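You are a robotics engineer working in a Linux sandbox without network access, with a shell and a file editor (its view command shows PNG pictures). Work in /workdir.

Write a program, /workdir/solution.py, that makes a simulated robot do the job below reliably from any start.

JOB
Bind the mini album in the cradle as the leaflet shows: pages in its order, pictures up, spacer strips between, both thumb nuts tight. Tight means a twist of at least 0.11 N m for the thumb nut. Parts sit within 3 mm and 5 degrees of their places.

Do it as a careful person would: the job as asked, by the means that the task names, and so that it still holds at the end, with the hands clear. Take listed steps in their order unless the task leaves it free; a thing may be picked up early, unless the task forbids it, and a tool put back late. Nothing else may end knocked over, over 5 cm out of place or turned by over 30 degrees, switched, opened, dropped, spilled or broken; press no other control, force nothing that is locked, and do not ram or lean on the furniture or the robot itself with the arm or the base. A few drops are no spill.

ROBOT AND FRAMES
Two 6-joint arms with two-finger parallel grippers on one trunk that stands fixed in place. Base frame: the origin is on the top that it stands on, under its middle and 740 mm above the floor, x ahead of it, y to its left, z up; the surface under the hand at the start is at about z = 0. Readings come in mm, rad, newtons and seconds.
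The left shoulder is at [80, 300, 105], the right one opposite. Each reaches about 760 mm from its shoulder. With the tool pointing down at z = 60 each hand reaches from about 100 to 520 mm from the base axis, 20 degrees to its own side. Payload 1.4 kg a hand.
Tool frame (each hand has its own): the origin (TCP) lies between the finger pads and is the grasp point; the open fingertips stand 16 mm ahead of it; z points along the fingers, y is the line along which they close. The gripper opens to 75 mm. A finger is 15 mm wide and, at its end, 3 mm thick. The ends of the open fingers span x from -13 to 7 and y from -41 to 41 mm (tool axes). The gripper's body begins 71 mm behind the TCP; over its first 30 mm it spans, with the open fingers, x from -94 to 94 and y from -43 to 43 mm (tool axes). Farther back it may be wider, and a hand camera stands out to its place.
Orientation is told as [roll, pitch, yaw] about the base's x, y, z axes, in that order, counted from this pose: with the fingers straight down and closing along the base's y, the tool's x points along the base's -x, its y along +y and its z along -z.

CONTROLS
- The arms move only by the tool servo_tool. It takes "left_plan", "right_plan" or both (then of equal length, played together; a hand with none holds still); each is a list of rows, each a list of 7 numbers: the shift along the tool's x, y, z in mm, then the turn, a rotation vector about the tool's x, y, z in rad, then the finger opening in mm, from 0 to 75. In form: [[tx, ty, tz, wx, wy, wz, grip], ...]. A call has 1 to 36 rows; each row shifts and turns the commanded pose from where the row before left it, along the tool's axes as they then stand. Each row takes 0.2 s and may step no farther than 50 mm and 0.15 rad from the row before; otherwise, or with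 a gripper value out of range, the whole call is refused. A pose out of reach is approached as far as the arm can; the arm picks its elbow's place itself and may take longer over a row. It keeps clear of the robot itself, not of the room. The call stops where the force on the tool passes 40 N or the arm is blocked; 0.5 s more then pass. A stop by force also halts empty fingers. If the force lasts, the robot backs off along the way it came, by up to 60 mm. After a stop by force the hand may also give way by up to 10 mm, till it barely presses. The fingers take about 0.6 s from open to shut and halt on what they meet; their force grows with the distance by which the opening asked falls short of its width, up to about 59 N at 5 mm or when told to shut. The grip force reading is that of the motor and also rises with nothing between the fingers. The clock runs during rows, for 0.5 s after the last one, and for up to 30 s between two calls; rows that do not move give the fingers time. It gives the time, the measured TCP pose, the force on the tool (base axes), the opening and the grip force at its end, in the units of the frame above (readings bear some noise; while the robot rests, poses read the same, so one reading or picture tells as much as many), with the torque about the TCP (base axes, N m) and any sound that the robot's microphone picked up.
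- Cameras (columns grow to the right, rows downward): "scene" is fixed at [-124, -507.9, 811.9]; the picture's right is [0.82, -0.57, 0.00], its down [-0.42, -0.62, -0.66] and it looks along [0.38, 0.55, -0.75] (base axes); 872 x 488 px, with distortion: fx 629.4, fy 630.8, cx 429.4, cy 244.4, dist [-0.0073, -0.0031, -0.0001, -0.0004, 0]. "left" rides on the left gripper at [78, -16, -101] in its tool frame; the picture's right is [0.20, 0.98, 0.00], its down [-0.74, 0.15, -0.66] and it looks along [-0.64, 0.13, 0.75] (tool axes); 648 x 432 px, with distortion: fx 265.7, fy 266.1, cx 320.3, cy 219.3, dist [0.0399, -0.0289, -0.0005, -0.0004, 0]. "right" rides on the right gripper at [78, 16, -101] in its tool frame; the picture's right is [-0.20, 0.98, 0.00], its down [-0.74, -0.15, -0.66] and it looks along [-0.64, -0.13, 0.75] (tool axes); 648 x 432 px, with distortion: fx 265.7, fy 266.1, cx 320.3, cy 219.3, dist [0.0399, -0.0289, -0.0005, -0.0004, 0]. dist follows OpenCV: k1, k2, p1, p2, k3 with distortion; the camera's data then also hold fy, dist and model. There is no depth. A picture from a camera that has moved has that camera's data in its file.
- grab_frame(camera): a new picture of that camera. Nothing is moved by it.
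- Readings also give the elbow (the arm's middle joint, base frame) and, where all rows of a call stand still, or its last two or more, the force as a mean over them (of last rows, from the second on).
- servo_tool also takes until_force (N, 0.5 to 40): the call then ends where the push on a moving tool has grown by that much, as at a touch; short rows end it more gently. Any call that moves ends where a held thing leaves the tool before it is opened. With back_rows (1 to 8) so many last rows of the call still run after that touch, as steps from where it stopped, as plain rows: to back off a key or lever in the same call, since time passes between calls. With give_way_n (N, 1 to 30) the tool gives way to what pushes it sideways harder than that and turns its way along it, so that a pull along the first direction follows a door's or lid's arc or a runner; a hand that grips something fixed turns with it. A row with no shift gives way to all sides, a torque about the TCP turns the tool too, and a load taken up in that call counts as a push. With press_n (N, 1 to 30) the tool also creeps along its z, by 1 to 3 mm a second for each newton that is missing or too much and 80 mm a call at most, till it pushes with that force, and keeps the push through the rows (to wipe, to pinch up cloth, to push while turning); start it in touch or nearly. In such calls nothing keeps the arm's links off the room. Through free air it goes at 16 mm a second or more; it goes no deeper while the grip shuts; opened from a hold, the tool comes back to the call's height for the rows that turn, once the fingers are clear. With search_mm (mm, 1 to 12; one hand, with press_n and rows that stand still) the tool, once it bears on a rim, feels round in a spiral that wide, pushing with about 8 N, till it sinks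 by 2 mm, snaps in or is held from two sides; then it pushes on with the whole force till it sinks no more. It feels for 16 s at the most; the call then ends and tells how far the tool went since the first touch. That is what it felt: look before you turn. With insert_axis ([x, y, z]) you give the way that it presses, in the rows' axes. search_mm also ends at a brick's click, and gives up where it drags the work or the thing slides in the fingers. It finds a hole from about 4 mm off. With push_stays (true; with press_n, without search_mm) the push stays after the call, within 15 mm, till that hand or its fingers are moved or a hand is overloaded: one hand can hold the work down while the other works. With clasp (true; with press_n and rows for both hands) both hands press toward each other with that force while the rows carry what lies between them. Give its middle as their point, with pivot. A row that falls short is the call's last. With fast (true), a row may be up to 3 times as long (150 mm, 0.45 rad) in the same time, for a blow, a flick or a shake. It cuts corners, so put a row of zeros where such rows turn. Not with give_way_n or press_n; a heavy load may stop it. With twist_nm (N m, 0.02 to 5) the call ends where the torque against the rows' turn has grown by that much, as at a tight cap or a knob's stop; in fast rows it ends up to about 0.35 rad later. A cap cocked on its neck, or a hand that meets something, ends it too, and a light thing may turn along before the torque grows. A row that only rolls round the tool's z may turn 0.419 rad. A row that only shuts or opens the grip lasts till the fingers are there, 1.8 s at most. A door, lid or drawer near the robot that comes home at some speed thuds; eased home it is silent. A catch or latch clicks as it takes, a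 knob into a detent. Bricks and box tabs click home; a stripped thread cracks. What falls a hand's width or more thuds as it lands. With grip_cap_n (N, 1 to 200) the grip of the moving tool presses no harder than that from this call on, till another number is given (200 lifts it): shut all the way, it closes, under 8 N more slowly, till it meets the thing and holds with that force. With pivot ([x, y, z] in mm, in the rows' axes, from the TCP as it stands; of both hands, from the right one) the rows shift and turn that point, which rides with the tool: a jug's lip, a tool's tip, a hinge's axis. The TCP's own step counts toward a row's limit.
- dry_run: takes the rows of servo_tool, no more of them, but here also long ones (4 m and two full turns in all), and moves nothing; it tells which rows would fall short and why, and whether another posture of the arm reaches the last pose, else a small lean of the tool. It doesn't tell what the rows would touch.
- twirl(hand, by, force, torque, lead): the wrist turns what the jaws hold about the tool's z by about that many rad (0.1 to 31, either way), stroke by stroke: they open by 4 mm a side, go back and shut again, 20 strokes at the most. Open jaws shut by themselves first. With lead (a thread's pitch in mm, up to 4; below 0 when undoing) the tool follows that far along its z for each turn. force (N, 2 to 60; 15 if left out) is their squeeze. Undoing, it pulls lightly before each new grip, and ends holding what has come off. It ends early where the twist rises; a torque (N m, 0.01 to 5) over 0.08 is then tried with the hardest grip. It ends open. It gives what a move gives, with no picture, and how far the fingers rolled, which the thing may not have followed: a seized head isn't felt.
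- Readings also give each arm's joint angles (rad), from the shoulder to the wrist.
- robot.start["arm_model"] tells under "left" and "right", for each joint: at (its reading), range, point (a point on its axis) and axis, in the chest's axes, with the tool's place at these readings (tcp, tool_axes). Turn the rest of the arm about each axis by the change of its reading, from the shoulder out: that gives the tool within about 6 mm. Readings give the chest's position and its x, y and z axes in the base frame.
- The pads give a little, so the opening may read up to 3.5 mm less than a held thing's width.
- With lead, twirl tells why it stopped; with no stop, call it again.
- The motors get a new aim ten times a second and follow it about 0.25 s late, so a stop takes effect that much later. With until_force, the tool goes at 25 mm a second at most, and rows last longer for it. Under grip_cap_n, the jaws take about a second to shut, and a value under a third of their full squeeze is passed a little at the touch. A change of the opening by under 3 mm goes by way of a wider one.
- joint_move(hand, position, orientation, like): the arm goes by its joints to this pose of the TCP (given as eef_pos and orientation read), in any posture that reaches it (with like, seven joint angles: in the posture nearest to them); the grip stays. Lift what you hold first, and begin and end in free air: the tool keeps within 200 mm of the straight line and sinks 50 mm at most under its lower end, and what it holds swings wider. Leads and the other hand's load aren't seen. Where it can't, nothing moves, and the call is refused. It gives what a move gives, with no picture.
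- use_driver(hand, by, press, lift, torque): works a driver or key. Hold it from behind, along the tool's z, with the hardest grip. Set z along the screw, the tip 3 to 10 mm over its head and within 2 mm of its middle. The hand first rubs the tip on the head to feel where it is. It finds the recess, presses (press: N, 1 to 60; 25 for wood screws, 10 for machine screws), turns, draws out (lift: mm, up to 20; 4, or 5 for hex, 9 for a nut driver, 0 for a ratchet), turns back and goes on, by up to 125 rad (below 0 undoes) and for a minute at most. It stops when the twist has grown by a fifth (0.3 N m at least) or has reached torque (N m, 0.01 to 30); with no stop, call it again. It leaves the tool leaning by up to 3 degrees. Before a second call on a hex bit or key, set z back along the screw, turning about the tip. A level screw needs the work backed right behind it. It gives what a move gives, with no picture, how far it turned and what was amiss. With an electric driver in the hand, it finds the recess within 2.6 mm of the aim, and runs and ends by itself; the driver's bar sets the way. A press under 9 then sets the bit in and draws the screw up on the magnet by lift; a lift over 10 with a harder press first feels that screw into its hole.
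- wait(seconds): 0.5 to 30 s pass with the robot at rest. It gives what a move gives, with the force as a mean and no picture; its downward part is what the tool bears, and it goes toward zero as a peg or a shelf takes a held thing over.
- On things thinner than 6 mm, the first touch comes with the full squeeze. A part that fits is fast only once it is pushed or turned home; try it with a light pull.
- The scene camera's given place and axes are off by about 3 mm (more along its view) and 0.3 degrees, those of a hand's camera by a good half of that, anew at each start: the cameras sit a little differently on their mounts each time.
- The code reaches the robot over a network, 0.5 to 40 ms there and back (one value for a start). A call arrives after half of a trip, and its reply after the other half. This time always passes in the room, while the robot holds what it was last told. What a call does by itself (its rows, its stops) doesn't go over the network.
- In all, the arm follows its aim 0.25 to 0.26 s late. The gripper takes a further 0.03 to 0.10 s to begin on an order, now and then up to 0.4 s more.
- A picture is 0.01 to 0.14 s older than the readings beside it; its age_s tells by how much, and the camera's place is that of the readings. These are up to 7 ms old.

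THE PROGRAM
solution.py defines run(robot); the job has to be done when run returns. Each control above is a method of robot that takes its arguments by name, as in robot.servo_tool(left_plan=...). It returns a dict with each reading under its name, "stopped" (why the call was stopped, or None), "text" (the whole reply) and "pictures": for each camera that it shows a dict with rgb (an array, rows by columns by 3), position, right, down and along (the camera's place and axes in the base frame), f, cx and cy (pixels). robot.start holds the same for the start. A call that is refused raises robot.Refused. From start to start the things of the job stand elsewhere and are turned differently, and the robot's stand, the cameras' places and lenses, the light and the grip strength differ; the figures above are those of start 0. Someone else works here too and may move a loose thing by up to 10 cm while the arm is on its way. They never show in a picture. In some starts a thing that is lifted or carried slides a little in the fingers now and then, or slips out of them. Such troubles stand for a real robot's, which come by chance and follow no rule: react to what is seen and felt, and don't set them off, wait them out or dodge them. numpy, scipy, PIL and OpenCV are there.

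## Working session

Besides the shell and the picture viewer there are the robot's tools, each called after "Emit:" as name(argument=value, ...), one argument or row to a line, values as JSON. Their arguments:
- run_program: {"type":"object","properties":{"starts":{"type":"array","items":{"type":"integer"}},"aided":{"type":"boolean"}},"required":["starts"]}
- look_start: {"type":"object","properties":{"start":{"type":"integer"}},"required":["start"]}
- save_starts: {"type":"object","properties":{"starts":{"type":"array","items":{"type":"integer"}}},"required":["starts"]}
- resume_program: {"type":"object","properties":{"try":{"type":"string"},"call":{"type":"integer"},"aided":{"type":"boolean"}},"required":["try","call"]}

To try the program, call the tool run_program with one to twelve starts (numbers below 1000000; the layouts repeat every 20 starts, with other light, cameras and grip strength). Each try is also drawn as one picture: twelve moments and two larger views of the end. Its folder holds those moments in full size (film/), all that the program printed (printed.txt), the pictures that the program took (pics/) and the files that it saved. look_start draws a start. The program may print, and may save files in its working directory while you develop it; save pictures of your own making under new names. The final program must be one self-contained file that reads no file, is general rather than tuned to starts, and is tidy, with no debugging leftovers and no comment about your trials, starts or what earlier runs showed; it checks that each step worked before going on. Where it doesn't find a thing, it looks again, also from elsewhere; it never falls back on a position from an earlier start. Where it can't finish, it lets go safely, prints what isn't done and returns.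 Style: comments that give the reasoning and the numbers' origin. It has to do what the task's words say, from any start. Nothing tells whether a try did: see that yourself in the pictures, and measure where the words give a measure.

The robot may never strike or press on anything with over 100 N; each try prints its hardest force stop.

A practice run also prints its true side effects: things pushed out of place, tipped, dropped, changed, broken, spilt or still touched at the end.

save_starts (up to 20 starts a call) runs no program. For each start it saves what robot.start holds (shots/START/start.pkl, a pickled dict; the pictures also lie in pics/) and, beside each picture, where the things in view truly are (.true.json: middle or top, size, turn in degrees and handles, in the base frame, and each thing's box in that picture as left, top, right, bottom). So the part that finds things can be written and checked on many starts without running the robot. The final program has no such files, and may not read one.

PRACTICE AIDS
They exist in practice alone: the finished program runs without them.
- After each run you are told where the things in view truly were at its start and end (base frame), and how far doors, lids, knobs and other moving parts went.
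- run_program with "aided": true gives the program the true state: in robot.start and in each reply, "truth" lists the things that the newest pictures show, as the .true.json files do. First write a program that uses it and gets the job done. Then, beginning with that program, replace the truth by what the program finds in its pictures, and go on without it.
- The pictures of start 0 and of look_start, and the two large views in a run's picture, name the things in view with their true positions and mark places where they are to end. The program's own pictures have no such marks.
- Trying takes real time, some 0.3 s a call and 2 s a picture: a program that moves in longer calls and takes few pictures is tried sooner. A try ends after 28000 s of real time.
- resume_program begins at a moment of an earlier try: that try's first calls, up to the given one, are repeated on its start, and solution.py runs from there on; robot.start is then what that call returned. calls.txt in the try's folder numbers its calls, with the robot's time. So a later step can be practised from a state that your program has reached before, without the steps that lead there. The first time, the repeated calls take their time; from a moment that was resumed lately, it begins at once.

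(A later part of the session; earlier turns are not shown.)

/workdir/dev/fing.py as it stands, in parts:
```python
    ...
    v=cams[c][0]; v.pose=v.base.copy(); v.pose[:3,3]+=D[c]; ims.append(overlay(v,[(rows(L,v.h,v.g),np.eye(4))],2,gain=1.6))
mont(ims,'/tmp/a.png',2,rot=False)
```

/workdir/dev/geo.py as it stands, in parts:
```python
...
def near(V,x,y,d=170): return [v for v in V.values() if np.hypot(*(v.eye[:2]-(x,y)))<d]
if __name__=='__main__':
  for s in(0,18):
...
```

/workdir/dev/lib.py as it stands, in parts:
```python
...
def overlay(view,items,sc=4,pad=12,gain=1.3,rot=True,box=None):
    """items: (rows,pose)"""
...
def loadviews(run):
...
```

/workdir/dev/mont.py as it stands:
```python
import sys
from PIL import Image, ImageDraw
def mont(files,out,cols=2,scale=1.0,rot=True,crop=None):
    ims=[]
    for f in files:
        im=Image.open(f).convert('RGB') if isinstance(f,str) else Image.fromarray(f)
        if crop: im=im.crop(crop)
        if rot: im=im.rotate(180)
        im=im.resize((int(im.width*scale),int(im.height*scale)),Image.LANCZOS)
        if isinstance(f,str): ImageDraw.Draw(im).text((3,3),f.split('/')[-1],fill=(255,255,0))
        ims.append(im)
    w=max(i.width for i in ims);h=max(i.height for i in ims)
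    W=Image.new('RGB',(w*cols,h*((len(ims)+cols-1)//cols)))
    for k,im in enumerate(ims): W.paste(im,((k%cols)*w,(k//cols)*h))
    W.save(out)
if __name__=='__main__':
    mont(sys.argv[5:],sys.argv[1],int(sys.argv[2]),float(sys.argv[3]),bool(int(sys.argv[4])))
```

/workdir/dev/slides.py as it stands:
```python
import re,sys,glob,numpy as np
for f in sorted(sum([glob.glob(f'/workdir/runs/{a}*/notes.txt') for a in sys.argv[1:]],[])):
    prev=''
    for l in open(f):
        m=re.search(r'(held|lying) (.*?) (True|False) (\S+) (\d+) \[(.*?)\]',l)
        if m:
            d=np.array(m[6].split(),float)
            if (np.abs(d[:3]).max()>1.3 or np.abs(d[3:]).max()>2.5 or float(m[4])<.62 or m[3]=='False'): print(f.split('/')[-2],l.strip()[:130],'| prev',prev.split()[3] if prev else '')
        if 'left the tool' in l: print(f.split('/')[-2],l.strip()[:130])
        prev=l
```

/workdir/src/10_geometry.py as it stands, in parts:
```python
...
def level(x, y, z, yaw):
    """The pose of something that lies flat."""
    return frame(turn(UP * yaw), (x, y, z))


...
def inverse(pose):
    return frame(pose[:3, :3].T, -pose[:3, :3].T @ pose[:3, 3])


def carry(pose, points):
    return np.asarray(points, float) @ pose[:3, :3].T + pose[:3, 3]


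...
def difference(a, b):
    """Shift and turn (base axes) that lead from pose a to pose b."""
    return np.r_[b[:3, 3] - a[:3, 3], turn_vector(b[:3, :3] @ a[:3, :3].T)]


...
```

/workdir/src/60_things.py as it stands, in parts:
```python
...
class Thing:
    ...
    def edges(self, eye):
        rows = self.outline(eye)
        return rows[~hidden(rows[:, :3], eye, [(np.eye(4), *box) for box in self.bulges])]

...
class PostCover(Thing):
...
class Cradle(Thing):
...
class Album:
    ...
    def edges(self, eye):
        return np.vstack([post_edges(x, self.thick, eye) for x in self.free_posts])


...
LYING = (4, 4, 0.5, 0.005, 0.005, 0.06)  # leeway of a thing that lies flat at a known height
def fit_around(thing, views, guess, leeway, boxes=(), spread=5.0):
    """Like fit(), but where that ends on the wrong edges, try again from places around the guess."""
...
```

```bash
cd /workdir; grep -A70 "STATE.*spacer strip" runs/016_start5/notes.txt | cut -d' ' -f1,4- | cut -c1-125 | head -48; python dev/slides.py 016 | cut -c1-135 | head -50
```

```text
#35 STATE 74 spacer strip
#35 PLAN spacer strip right 0.05 [ 0.99 -0. -0.12]
#36 lying spacer strip True 1.00 128 [-0.07 0.02 0.06 -0.02 -0.01 -0.05]
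#37 lying spacer strip True 1.00 128 [-0.01 -0.08 0.06 -0.08 -0.02 -0.01]
#37 grasp error [ 0.42 -0.12 -4.27]
#38 lying spacer strip True 0.99 112 [-0.03 -0.03 0.08 -0.05 -0.01 0. ]
#38 grasp error [-0.25 -1.52 0.39]
#39 lying spacer strip True 0.98 115 [ 0.01 -0.01 0.04 -0.02 -0.01 -0.04]
#39 grasp error [ 0.02 -1.16 1.11]
#39 shut 19.50 27.3
#40 held spacer strip True 0.99 73 [ 0.09 0. -0.53 0.12 0.08 0.19] 19.50 [ 0.3 -0.1 -2.2]
#41 held spacer strip True 1.00 74 [-0.02 -0. 0.19 -0.04 -0.01 -0. ] 19.50 [1.2 1.8 2.5]
#41 album True 0.67 261 0.62 128 [ 0.74 1.02 -0. -0. -0. -0.19] [-0.57 -0.13]
#42 held spacer strip True 1.00 74 [ 0.01 0.06 -0.04 0.03 -0.02 -0.03] 19.50 [-0.8 -1.3 1.7]
#42 guide [ -1.24 0.9 -52.99 -0.93 0.9 -53.02] False
#43 held spacer strip True 1.00 73 [ 0.07 -0.05 -0.15 0.13 0.08 0.05] 19.50 [3. 5.9 4.6]
#43 guide [ -0.95 0.08 -48.53 -0.62 0.08 -48.55] False
#44 held spacer strip True 1.00 74 [-0.03 0.01 0.05 -0. -0.03 -0.02] 19.50 [-5.5 -7.2 1.2]
#44 guide [ -0.61 -0.31 -48.26 -0.51 -0.31 -47.94] False
#45 held spacer strip True 1.00 74 [ 0.17 0.02 -0.29 0.14 0.19 -0.02] 19.50 [-4. -6.1 5.7]
#45 guide [ -0.56 -0.15 -48.37 -0.71 -0.15 -48.13] False
#46 held spacer strip True 1.00 74 [-0.15 -0.03 0.1 -0.04 -2.06 -0.02] 19.50 [-4.9 -6.3 6.2]
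#46 guide [ -0.6 -0.29 -48.44 -0.76 -0.35 -45.73] False
#47 held spacer strip True 0.97 74 [-0.19 -0. 0.18 -0.15 -1.57 -0.04] 19.50 [-0.2 -2.7 10.7]
#47 guide [ -0.59 -0.44 -48.45 -0.88 -0.49 -45.88] True
#48 held spacer strip True 0.99 72 [-0.19 -0.02 0.22 -0.08 -2.32 -0.03] 19.40 [-0.4 -1.1 9.6]
#48 guide [ -0.49 -0.55 -48.48 -1.11 -0.61 -45.59] True
#49 held spacer strip True 0.97 72 [-0.06 0.01 0.11 -0.1 -1.35 0.04] 19.40 [ 2.3 4.2 14.5]
#49 guide [ -0.4 -0.55 -48.36 -1.34 -0.59 -46.22] True
#50 held spacer strip True 0.97 72 [ 0.19 0.01 -0.35 0.14 0.03 0.02] 19.40 [-1.8 -5.5 7.2]
#50 guide [ -0.11 -0.35 -48.58 -2.55 -0.41 -47.44] False
#51 held spacer strip True 0.94 71 [-0.01 -0.02 0.06 0.09 -0.37 0.05] 19.40 [ 3.3 4. 15.6]
#51 guide [ 0.15 0.01 -48.26 -2.58 -0.06 -46.89] True
#52 held spacer strip True 1.00 72 [-0.12 -0.02 0.09 0.18 1.61 -0.14] 19.40 [ 4.3 7. 10.2]
#52 guide [ 2.7 1.54 -42.81 -1.41 1.4 -44.52] True
#53 held spacer strip True 1.00 72 [-0. -0.01 -0.02 0.03 0.2 -0.02] 19.40 [-1.5 -3.7 1.2]
#53 guide [ 2.1 1.66 -43.63 -1.28 1.57 -44.57] False
#54 held spacer strip True 0.99 72 [ 0.05 0. -0.13 -0.02 0.06 0.01] 19.40 [2.5 3.6 0.3]
#54 guide [ 4.08 0.01 -44.24 3.01 -0. -43.72] False
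#55 held spacer strip True 0.97 72 [-0.05 0.01 0.04 -0.06 -0.08 -0.04] 19.40 [ 0.3 -0.4 -2.5]
#55 guide [ 1.99 -1.29 -47.99 1.46 -1.3 -46.67] False
#56 held spacer strip True 0.99 72 [-0.03 0.01 0.12 -0.02 -0.05 -0.02] 19.40 [-2. -4.4 -1.2]
#56 guide [ -0.07 -0.69 -49.56 -0.41 -0.7 -48.42] False
#57 held spacer strip True 1.00 72 [ 0.05 -0.02 -0.08 0.14 0.05 0.02] 19.40 [ -6.1 -10.6 -4.1]
#57 guide [ -0.73 1.06 -44.89 -0.76 1.06 -44.89] False
#58 held spacer strip True 1.00 72 [-0.01 0. 0. 0.06 0. -0.02] 19.40 [4.1 5.9 2.3]
#58 guide [ -0.19 0.36 -44.55 -0.57 0.36 -44.58] False
#59 held spacer strip True 0.99 72 [ 0.02 -0.02 0. 0.02 0.04 0.03] 19.40 [ 3.8 5.9 10.3]
016_start1 #59 c131 138s held spacer strip True 0.99 73 [ 0.21 0.02 1.51 0.33 -0.44 0.07] 19.00 [0.7 0.6 2.3] | prev album
016_start1 #132 c301 310s held spacer strip True 0.87 70 [ 1.27 0.24 -2.29 0.77 2.13 0.03] 19.00 [-0.3 1. 2.4] | prev held
016_start1 #133 c303 312s held spacer strip True 0.99 71 [-1.1 -0.15 2.09 0.01 -1.79 -0.03] 19.00 [-1.3 -3.1 0.9] | prev album
016_start13 #26 c57 72s held spacer strip True 0.78 73 [ 0.57 0.28 -2.57 0.1 -0.53 0.21] 19.40 [ 0.6 -0.3 -2.9] | prev shut
016_start13 #41 c91 108s held red page True 0.92 192 [-0.04 -0.02 3.91 0.58 -1.85 0.19] 57.40 [-0.1 0.8 2.5] | prev album
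016_start13 #109 c245 246s held spacer strip True 0.89 73 [ 0.81 0.1 -1.52 0.5 1.04 -0.21] 19.40 [-0.6 -1.7 0.8] | prev held
016_start13 #110 c247 248s held spacer strip True 0.99 73 [-1.03 -0.18 1.94 -0.29 -1.27 0.03] 19.40 [0.7 0.4 1.7] | prev album
016_start13 #132 c298 291s held spacer strip True 0.81 73 [-0.52 0.15 -0.41 0.17 2.8 -0.01] 19.20 [-0.6 1.4 0.3] | prev shut
016_start15 #148 c333 315s held spacer strip True 0.97 74 [-0.21 -0.09 -1.62 0.08 -0.2 -0.29] 19.30 [ 1.8 1.8 -2.4] | prev shut
016_start5 #31 c64 69s held post cover True 0.80 260 [-0.21 -0.01 0.14 0.06 -2.84 0.04] 59.50 [-4.3 -7.6 5.6] | prev guide
016_start5 #33 c68 71s held post cover True 0.73 268 [ 0.32 0.1 1.37 -1.05 0.06 -0.19] 59.40 [1.9 3. 7.1] | prev guide
016_start7 #19 c40 58s held post cover True 0.81 274 [-0.45 -0.02 0.37 -0.18 -2.71 -0.04] 59.40 [2.9 5.4 8.7] | prev guide
016_start7 #59 c131 144s held spacer strip True 1.00 72 [ 0.09 0.09 2.69 0.1 -0.42 0.15] 19.10 [2.4 5.1 2.6] | prev held
016_start7 #134 c305 310s held spacer strip True 1.00 73 [ 0.29 -0.03 -1.69 0.08 -0.13 0.38] 19.40 [-1.9 0. -3.1] | prev shut
```

```bash
cd /workdir; sed -n '/PLAN post cover/,/STATE 74/p' runs/016_start5/notes.txt | grep -v "held\|lying" | cut -d' ' -f1,4- | cut -c1-110; for s in 1 3 7 13 15; do sed -n '/PLAN post cover/,/TRUE/p' runs/016_start$s/notes.txt | grep "guide\|seated" | tail -4 | cut -d' ' -f1,4- | cut -c1-100; echo; done; grep -A30 "#59 .*held" runs/016_start5/notes.txt | grep -v held | cut -d' ' -f1,4- | cut -c1-100 | head
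```

```text
#10 PLAN post cover right 0.03 [ 0.99 -0. -0.12]
#12 grasp error [ 0.15 -0.91 -4.81]
#13 grasp error [ 0.59 -0.78 -0.28]
#13 shut 59.40 26.6
#15 cradle 0.83 187 [ 0.34 0.2 -0.3 -0.05 -0.16 -0.19]
#16 guide [ 1.3 -0.1 -13.21 1.7 -0.1 -13.35] False
#17 guide [ 1.31 -0.85 -10.96 1.21 -0.85 -10.75] False
#18 guide [-0.71 -0.51 -7.8 -0.75 -0.51 -7.68] False
#19 guide [-0.8 -0.37 -6.4 -1.08 -0.37 -6.4 ] False
#20 guide [-0.86 -0.43 -6.38 -1.12 -0.43 -6.35] False
#21 guide [-0.84 -0.41 -6.4 -0.94 -0.41 -6.36] False
#22 guide [-0.84 -0.42 -6.35 -0.91 -0.42 -6.2 ] False
#23 guide [-0.1 0.94 -6.26 -0.11 0.94 -6.22] False
#24 guide [ 1.19 2.32 -5.76 1.5 2.32 -6. ] False
#25 guide [ 0.04 -0.59 -12.17 0.33 -0.59 -12.25] False
#26 guide [ 0.97 1.2 -7.76 1.25 1.2 -8.4 ] False
#27 guide [ 1.23 -0.25 -6.85 1. -0.25 -7.12] False
#28 guide [-0.7 -0.6 -6.51 -0.6 -0.6 -6.27] False
#29 guide [-0.52 -0.27 -6.31 -0.44 -0.27 -6.01] False
#30 guide [-0.49 -0.3 -5.69 -0.36 -0.33 -3.62] False
#31 guide [-0.48 -0.5 -5.17 -0.39 -0.59 -1.57] False
#32 guide [-0.45 -0.62 -5.1 -0.37 -0.7 -1.55] True
#33 guide [-0.14 -0.36 -1.37 -0.41 -0.36 -2.09] False
#34 guide [ 0. -0.25 -1.79 -0.24 -0.25 -2.06] True
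#35 seated 0.76 346 [ 0.31 -0.65 2.64 1.27 -0.7 -0.11]
#35 album True 0.69 346 0.73 128 [ 0.17 -0.49 -0. 0.06 0.11 -0.01] [-0.11 -0.16]
#35 TRUE ([281.0, 70.0, 57.0], -90.0, 3, [32.0, 81.0]) [282. 69.8 31.92]
#35 STATE 74 spacer strip
#19 guide [ 0.14 0.03 -2.55 0.16 0.09 -1.43] False
#20 guide [ 0.2 -0.03 -2.47 0.2 -0.03 -1.23] False
#21 guide [ 0.2 -0.15 -2.38 0.2 -0.22 -1.31] True
#22 seated 0.87 346 [-0.3 0.35 0.68 0.24 0.03 0.09]

#27 guide [-0.39 -0.15 -8.7 -0.44 -0.15 -8.08] False
#28 guide [-0.15 0.76 -2.34 -0.22 0.76 -2.13] False
#29 guide [-0.18 0.53 -0.32 -0.35 0.53 -0.7 ] False
#30 seated 0.85 346 [ 0.28 -0.5 0.23 0.05 -0.24 0.1 ]

#25 guide [ 0.07 0.49 -6.11 0.36 0.49 -6.5 ] False
#26 guide [ 0.05 0.68 -0.9 0.31 0.68 -1.06] False
#27 guide [ 0.09 0.61 -0.4 -0.04 0.61 -0.52] False
#28 seated 0.84 346 [ 0.15 -0.74 0.62 -0.09 -0.48 0.03]

#19 guide [-0.49 -0.73 -8.04 -0.63 -0.79 -8.04] False
#20 guide [-0.29 0.05 -5.34 -0.43 -0.01 -5.49] False
#21 guide [-0.2 0.21 -0.57 -0.36 0.13 -0.55] False
#22 seated 0.84 346 [ 0.4 -0.35 1.3 0.12 -0.59 0.13]

#22 guide [-0.21 -0.1 -2.4 -0.24 -0.01 -1.02] False
#23 guide [-0.25 -0.11 -2.41 -0.28 0. -1.03] False
#24 guide [-0.22 0.06 -2.43 -0.26 0.2 -1.09] True
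#25 seated 0.82 346 [ 0.07 -0.01 0.64 -0.15 -0.3 0.16]

#59 guide [ -0.01 0.44 -44.25 -0.6 0.43 -44.55] True
#60 guide [ 0.12 0.47 -44.37 -0.54 0.47 -44.55] False
#61 guide [ 0.15 0.58 -44.21 -0.47 0.57 -44.53] True
#62 guide [ 0.02 0.61 -44.31 -0.28 0.61 -44.61] False
#63 guide [ 0.04 0.67 -44.22 -0.23 0.67 -44.5 ] True
#64 guide [ 0.02 0.71 -44.32 -0.08 0.71 -44.52] True
#65 guide [ -0.01 -0.51 -44.34 0.36 -0.51 -44.43] False
#66 guide [ 1.16 -0.76 -41.85 1.35 -0.76 -41.36] False
#66 STATE 138 end
```

```bash
cd /workdir/dev; cat > cr.py <<'E'
from lib import *
runs=['015_start0','015_start2','015_start4','015_start6','016_start3','016_start5','016_start7']
data=[]
for r in runs:
    V=loadviews(r); mat=V[10].mat
    T=mat@level(-60,0,0,-np.pi/2)
    a=[v for v in V if v.where.startswith('see_held<seat_post')][0]
    c=PostCover()
    held=[v for v in V if v.index==a.index+1][0]
    cov=fit_around(c,[a],a.tool@a.in_hand,(3,.6,3,.03,.08,.02)).pose
    data.append((r,T,[V[5],V[8],V[4],V[7]],a,c.boxes(cov)))
pickle.dump(data,open('/tmp/cr.pkl','wb')) if 0 else None
if __name__=='__main__':
    print(mat[:3,3])
    for r,T,sv,a,boxes in data:
        f=fit_around(Cradle(),sv,T,LYING); g=fit_around(Cradle(),[a],T,LYING,boxes)
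        print(r,round(f.share,2),difference(T,f.pose)*[1,1,1,57,57,57],round(g.share,2),difference(T,g.pose)*[1,1,1,57,57,57])
    r,T,sv,a,boxes=data[5]
    ims=[overlay(v,[(Cradle().edges(carry(inverse(T),v.eye)),T)],4) for v in (sv[0],a)]
    h=max(i.shape[0] for i in ims); cv2.imwrite('/tmp/a.png',np.hstack([np.pad(i,((0,h-i.shape[0]),(0,0),(0,0))) for i in ims])[...,::-1]); print([i.shape for i in ims])
E
python cr.py
```

```text
[340.08  19.92   8.  ]
015_start0 0.81 [ 0.24  0.22 -0.1   0.02 -0.02  0.04] 0.86 [ 0.5   0.5  -0.19  0.06 -0.07 -0.11]
015_start2 0.79 [ 0.23  0.19 -0.11  0.03  0.03  0.05] 0.94 [ 0.49  0.4  -0.31 -0.02 -0.11 -0.07]
015_start4 0.83 [ 0.24  0.15 -0.1   0.    0.04  0.02] 0.92 [ 0.52  0.43 -0.24  0.03 -0.11 -0.08]
015_start6 0.79 [ 0.22  0.27 -0.17  0.03  0.01  0.01] 0.85 [ 0.42  0.44 -0.27 -0.04 -0.07 -0.07]
016_start3 0.84 [ 0.24  0.3  -0.04  0.05  0.09  0.02] 0.87 [ 0.47  0.42 -0.18 -0.08 -0.04 -0.2 ]
016_start5 0.89 [ 0.26  0.13 -0.07  0.02  0.02  0.05] 0.83 [ 0.53  0.33 -0.39 -0.06 -0.13 -0.11]
016_start7 0.88 [ 0.27  0.25 -0.09  0.05 -0.02  0.04] 0.87 [ 0.49  0.46 -0.26 -0.06 -0.06 -0.12]
[(684, 636, 3), (1036, 1140, 3)]
```

View /tmp/a.png

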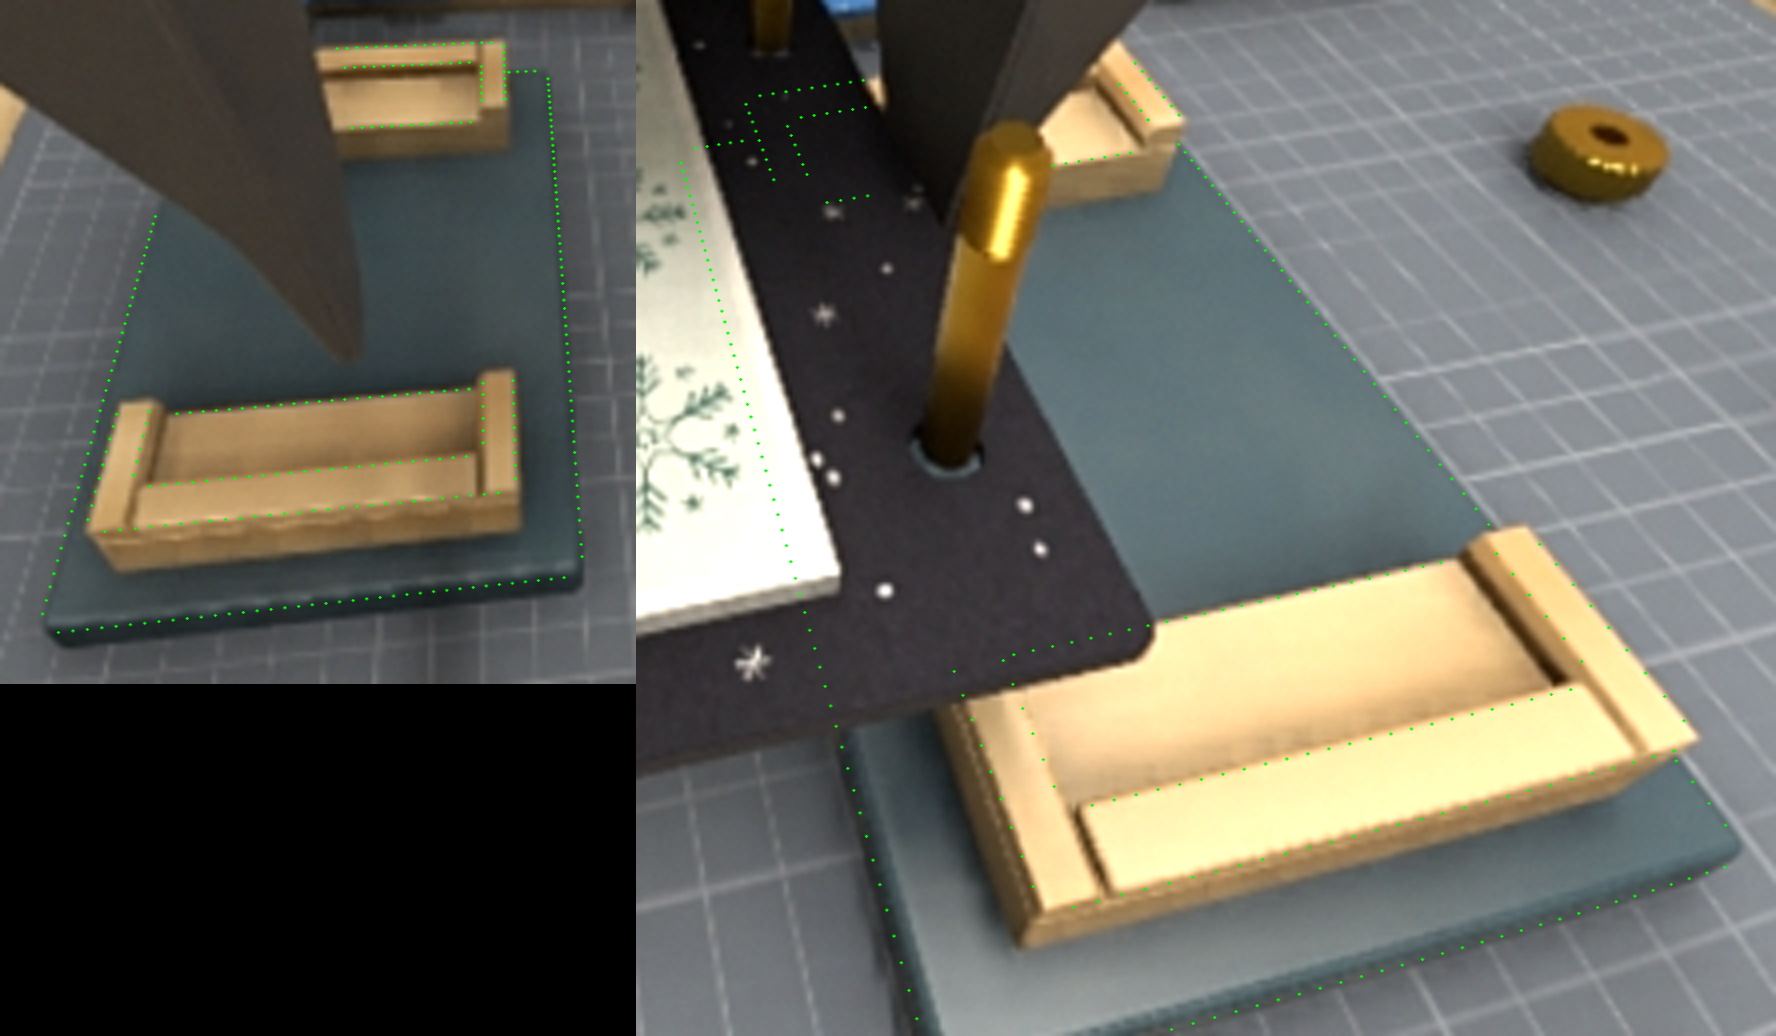

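```bash
cd /workdir; ls; ls src dev runs; wc -l src/*.py; cat build.py; cat src/00_head.py src/10_geometry.py src/20_view.py
```

```text
build.py
dev
pics
runs
shots
solution.py
src
start0
dev:
base.py
cr.py
data0.py
fing.py
friction0.py
geo.py
grid.py
hooks.py
kin0.py
lib.py
loc0.pkl
loc18.pkl
mont.py
resume0.py
run0.py
slides.py
survey0.py
vis0.py

runs:
002_start0
003_start0
004_start0
004_start18
005_start1
005_start14
006_start1
006_start13
006_start14
006_start19
006_start2
006_start27
007_start0
008_start0
009_start0
009_start4
010_start0
011_start0
012_start2
012_start6
013_start2
014_start2
015_start0
015_start2
015_start4
015_start6
016_start1
016_start13
016_start15
016_start3
016_start5
016_start7

src:
00_head.py
10_geometry.py
20_view.py
30_mat.py
40_edges.py
50_arm.py
60_things.py
65_leaflet.py
70_job.py
   10 src/00_head.py
   77 src/10_geometry.py
   61 src/20_view.py
  179 src/30_mat.py
  125 src/40_edges.py
  285 src/50_arm.py
  241 src/60_things.py
   39 src/65_leaflet.py
  307 src/70_job.py
 1324 total
import glob,sys
files=sorted(glob.glob('/workdir/src/[0-9]*.py'))+['/workdir/dev/'+a for a in sys.argv[1:]]
parts=[open(f).read().strip('\n') for f in files]
open('/workdir/solution.py','w').write('\n\n\n'.join(parts)+'\n')
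compile(open('/workdir/solution.py').read(),'solution.py','exec'); print('built',len(open('/workdir/solution.py').read().split('\n')),'lines')
"""Bind the mini album."""
from collections import namedtuple
from copy import copy
from itertools import permutations, product

import cv2
import numpy as np
from scipy import ndimage
from scipy.optimize import lsq_linear
from scipy.spatial.transform import Rotation
# ---------------------------------------------------------------------------
# Poses (4 x 4 matrices, mm and rad)
# ---------------------------------------------------------------------------

UP = np.array([0.0, 0.0, 1.0])
FINGERS_DOWN = np.diag([-1.0, 1.0, -1.0, 1.0])  # the tool at orientation [0, 0, 0]


def frame(rotation=np.eye(3), origin=(0.0, 0.0, 0.0)):
    pose = np.eye(4)
    pose[:3, :3], pose[:3, 3] = rotation, origin
    return pose


def turn(vector):
    return cv2.Rodrigues(np.array(vector, float))[0]


def turn_vector(rotation):
    return Rotation.from_matrix(rotation).as_rotvec()


def shift(x=0.0, y=0.0, z=0.0):
    return frame(origin=(x, y, z))


def level(x, y, z, yaw):
    """The pose of something that lies flat."""
    return frame(turn(UP * yaw), (x, y, z))


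def upright(x, y, z, yaw):
    """The pose of a tool whose fingers point straight down."""
    return level(x, y, z, yaw) @ FINGERS_DOWN


def raised(pose, height):
    return shift(z=height) @ pose


def inverse(pose):
    return frame(pose[:3, :3].T, -pose[:3, :3].T @ pose[:3, 3])


def carry(pose, points):
    return np.asarray(points, float) @ pose[:3, :3].T + pose[:3, 3]


def yaw_of(pose):
    return np.arctan2(pose[1, 0], pose[0, 0])


def tilt_of(pose):
    return np.arccos(np.clip(pose[2, 2], -1, 1))


def wrap(angle, period=2 * np.pi):
    return (angle + period / 2) % period - period / 2


def unit(vectors):
    return vectors / np.maximum(np.linalg.norm(vectors, axis=-1, keepdims=True), 1e-12)


def difference(a, b):
    """Shift and turn (base axes) that lead from pose a to pose b."""
    return np.r_[b[:3, 3] - a[:3, 3], turn_vector(b[:3, :3] @ a[:3, :3].T)]


def moved(pose, change):
    """The counterpart of difference()."""
    return frame(turn(change[3:]) @ pose[:3, :3], pose[:3, 3] + change[:3])


def nearest_rotation(matrix):
    u, _, v = np.linalg.svd(matrix)
    return u @ v
# ---------------------------------------------------------------------------
# Pictures
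# ---------------------------------------------------------------------------

class View:
    """One picture with its lens and with the best known pose of its camera."""

    def __init__(self, picture):
        self.rgb = np.asarray(picture["rgb"], np.float32)
        self.soft = cv2.GaussianBlur(self.rgb, (0, 0), 0.6)
        self.size = np.array(self.rgb.shape[1::-1])
        self.focal = np.array([picture["f"], picture.get("fy", picture["f"])], float)
        self.centre = np.array([picture["cx"], picture["cy"]], float)
        self.dist = np.array(picture.get("dist", np.zeros(5)), float)
        axes = np.array([picture["right"], picture["down"], picture["along"]], float).T
        self.told = frame(nearest_rotation(axes), picture["position"])
        self.pose = self.told.copy()
        self.free = np.ones(self.rgb.shape[:2], np.uint8)  # 0 where the robot hides the room
        self.mat_colour = None

    @property
    def eye(self):
        return self.pose[:3, 3]

    def pixels(self, points):
        """Where points appear; far outside the picture if the lens cannot see them."""
        local = (np.asarray(points, float) - self.eye) @ self.pose[:3, :3]
        depth = np.maximum(local[..., 2], 1e-3)
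        x, y = local[..., 0] / depth, local[..., 1] / depth
        r2 = x * x + y * y
        k1, k2, p1, p2, k3 = self.dist
        gain = 1 + r2 * (k1 + r2 * (k2 + r2 * k3))
        uv = np.stack([x * gain + 2 * p1 * x * y + p2 * (r2 + 2 * x * x),
                       y * gain + p1 * (r2 + 2 * y * y) + 2 * p2 * x * y], -1)
        # Beyond 55 degrees off the axis the lens polynomial folds back on itself.
        return np.where((r2 < 2.0)[..., None], uv * self.focal + self.centre, -1000.0)

    def rays(self, uv):
        """Lines of sight of pixels, in the camera's axes."""
        lens = np.array([[self.focal[0], 0, self.centre[0]], [0, self.focal[1], self.centre[1]], [0, 0, 1]])
        flat = cv2.undistortPointsIter(np.asarray(uv, float).reshape(-1, 1, 2), lens, self.dist,
                                       None, None, (3, 30, 1e-6)).reshape(-1, 2)
        return np.c_[flat, np.ones(len(flat))]

    def shows(self, uv, margin=0):
        inside = np.all((uv >= margin) & (uv <= self.size - 1 - margin), axis=-1)
        at = np.clip(np.round(uv).astype(int), 0, self.size - 1)
        return inside & (self.free[at[..., 1], at[..., 0]] > 0)

    def colours(self, uv):
        """Colours at a two-dimensional array of pixel places."""
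        return cv2.remap(self.soft, uv.astype(np.float32), None, cv2.INTER_CUBIC,
                         borderMode=cv2.BORDER_REPLICATE)

    def plan(self, pose, half_x, half_y, cell):
        """The picture laid onto a plane: colours and what is in view, indexed [x, y] of the pose."""
        x, y = (np.arange(-int(half / cell), int(half / cell) + 1) * cell for half in (half_x, half_y))
        local = np.stack([*np.meshgrid(x, y, indexing="ij"), np.zeros((len(x), len(y)))], -1)
        points = carry(pose, local)
        uv = self.pixels(points)
        return self.colours(uv), self.shows(uv, 2), points
```

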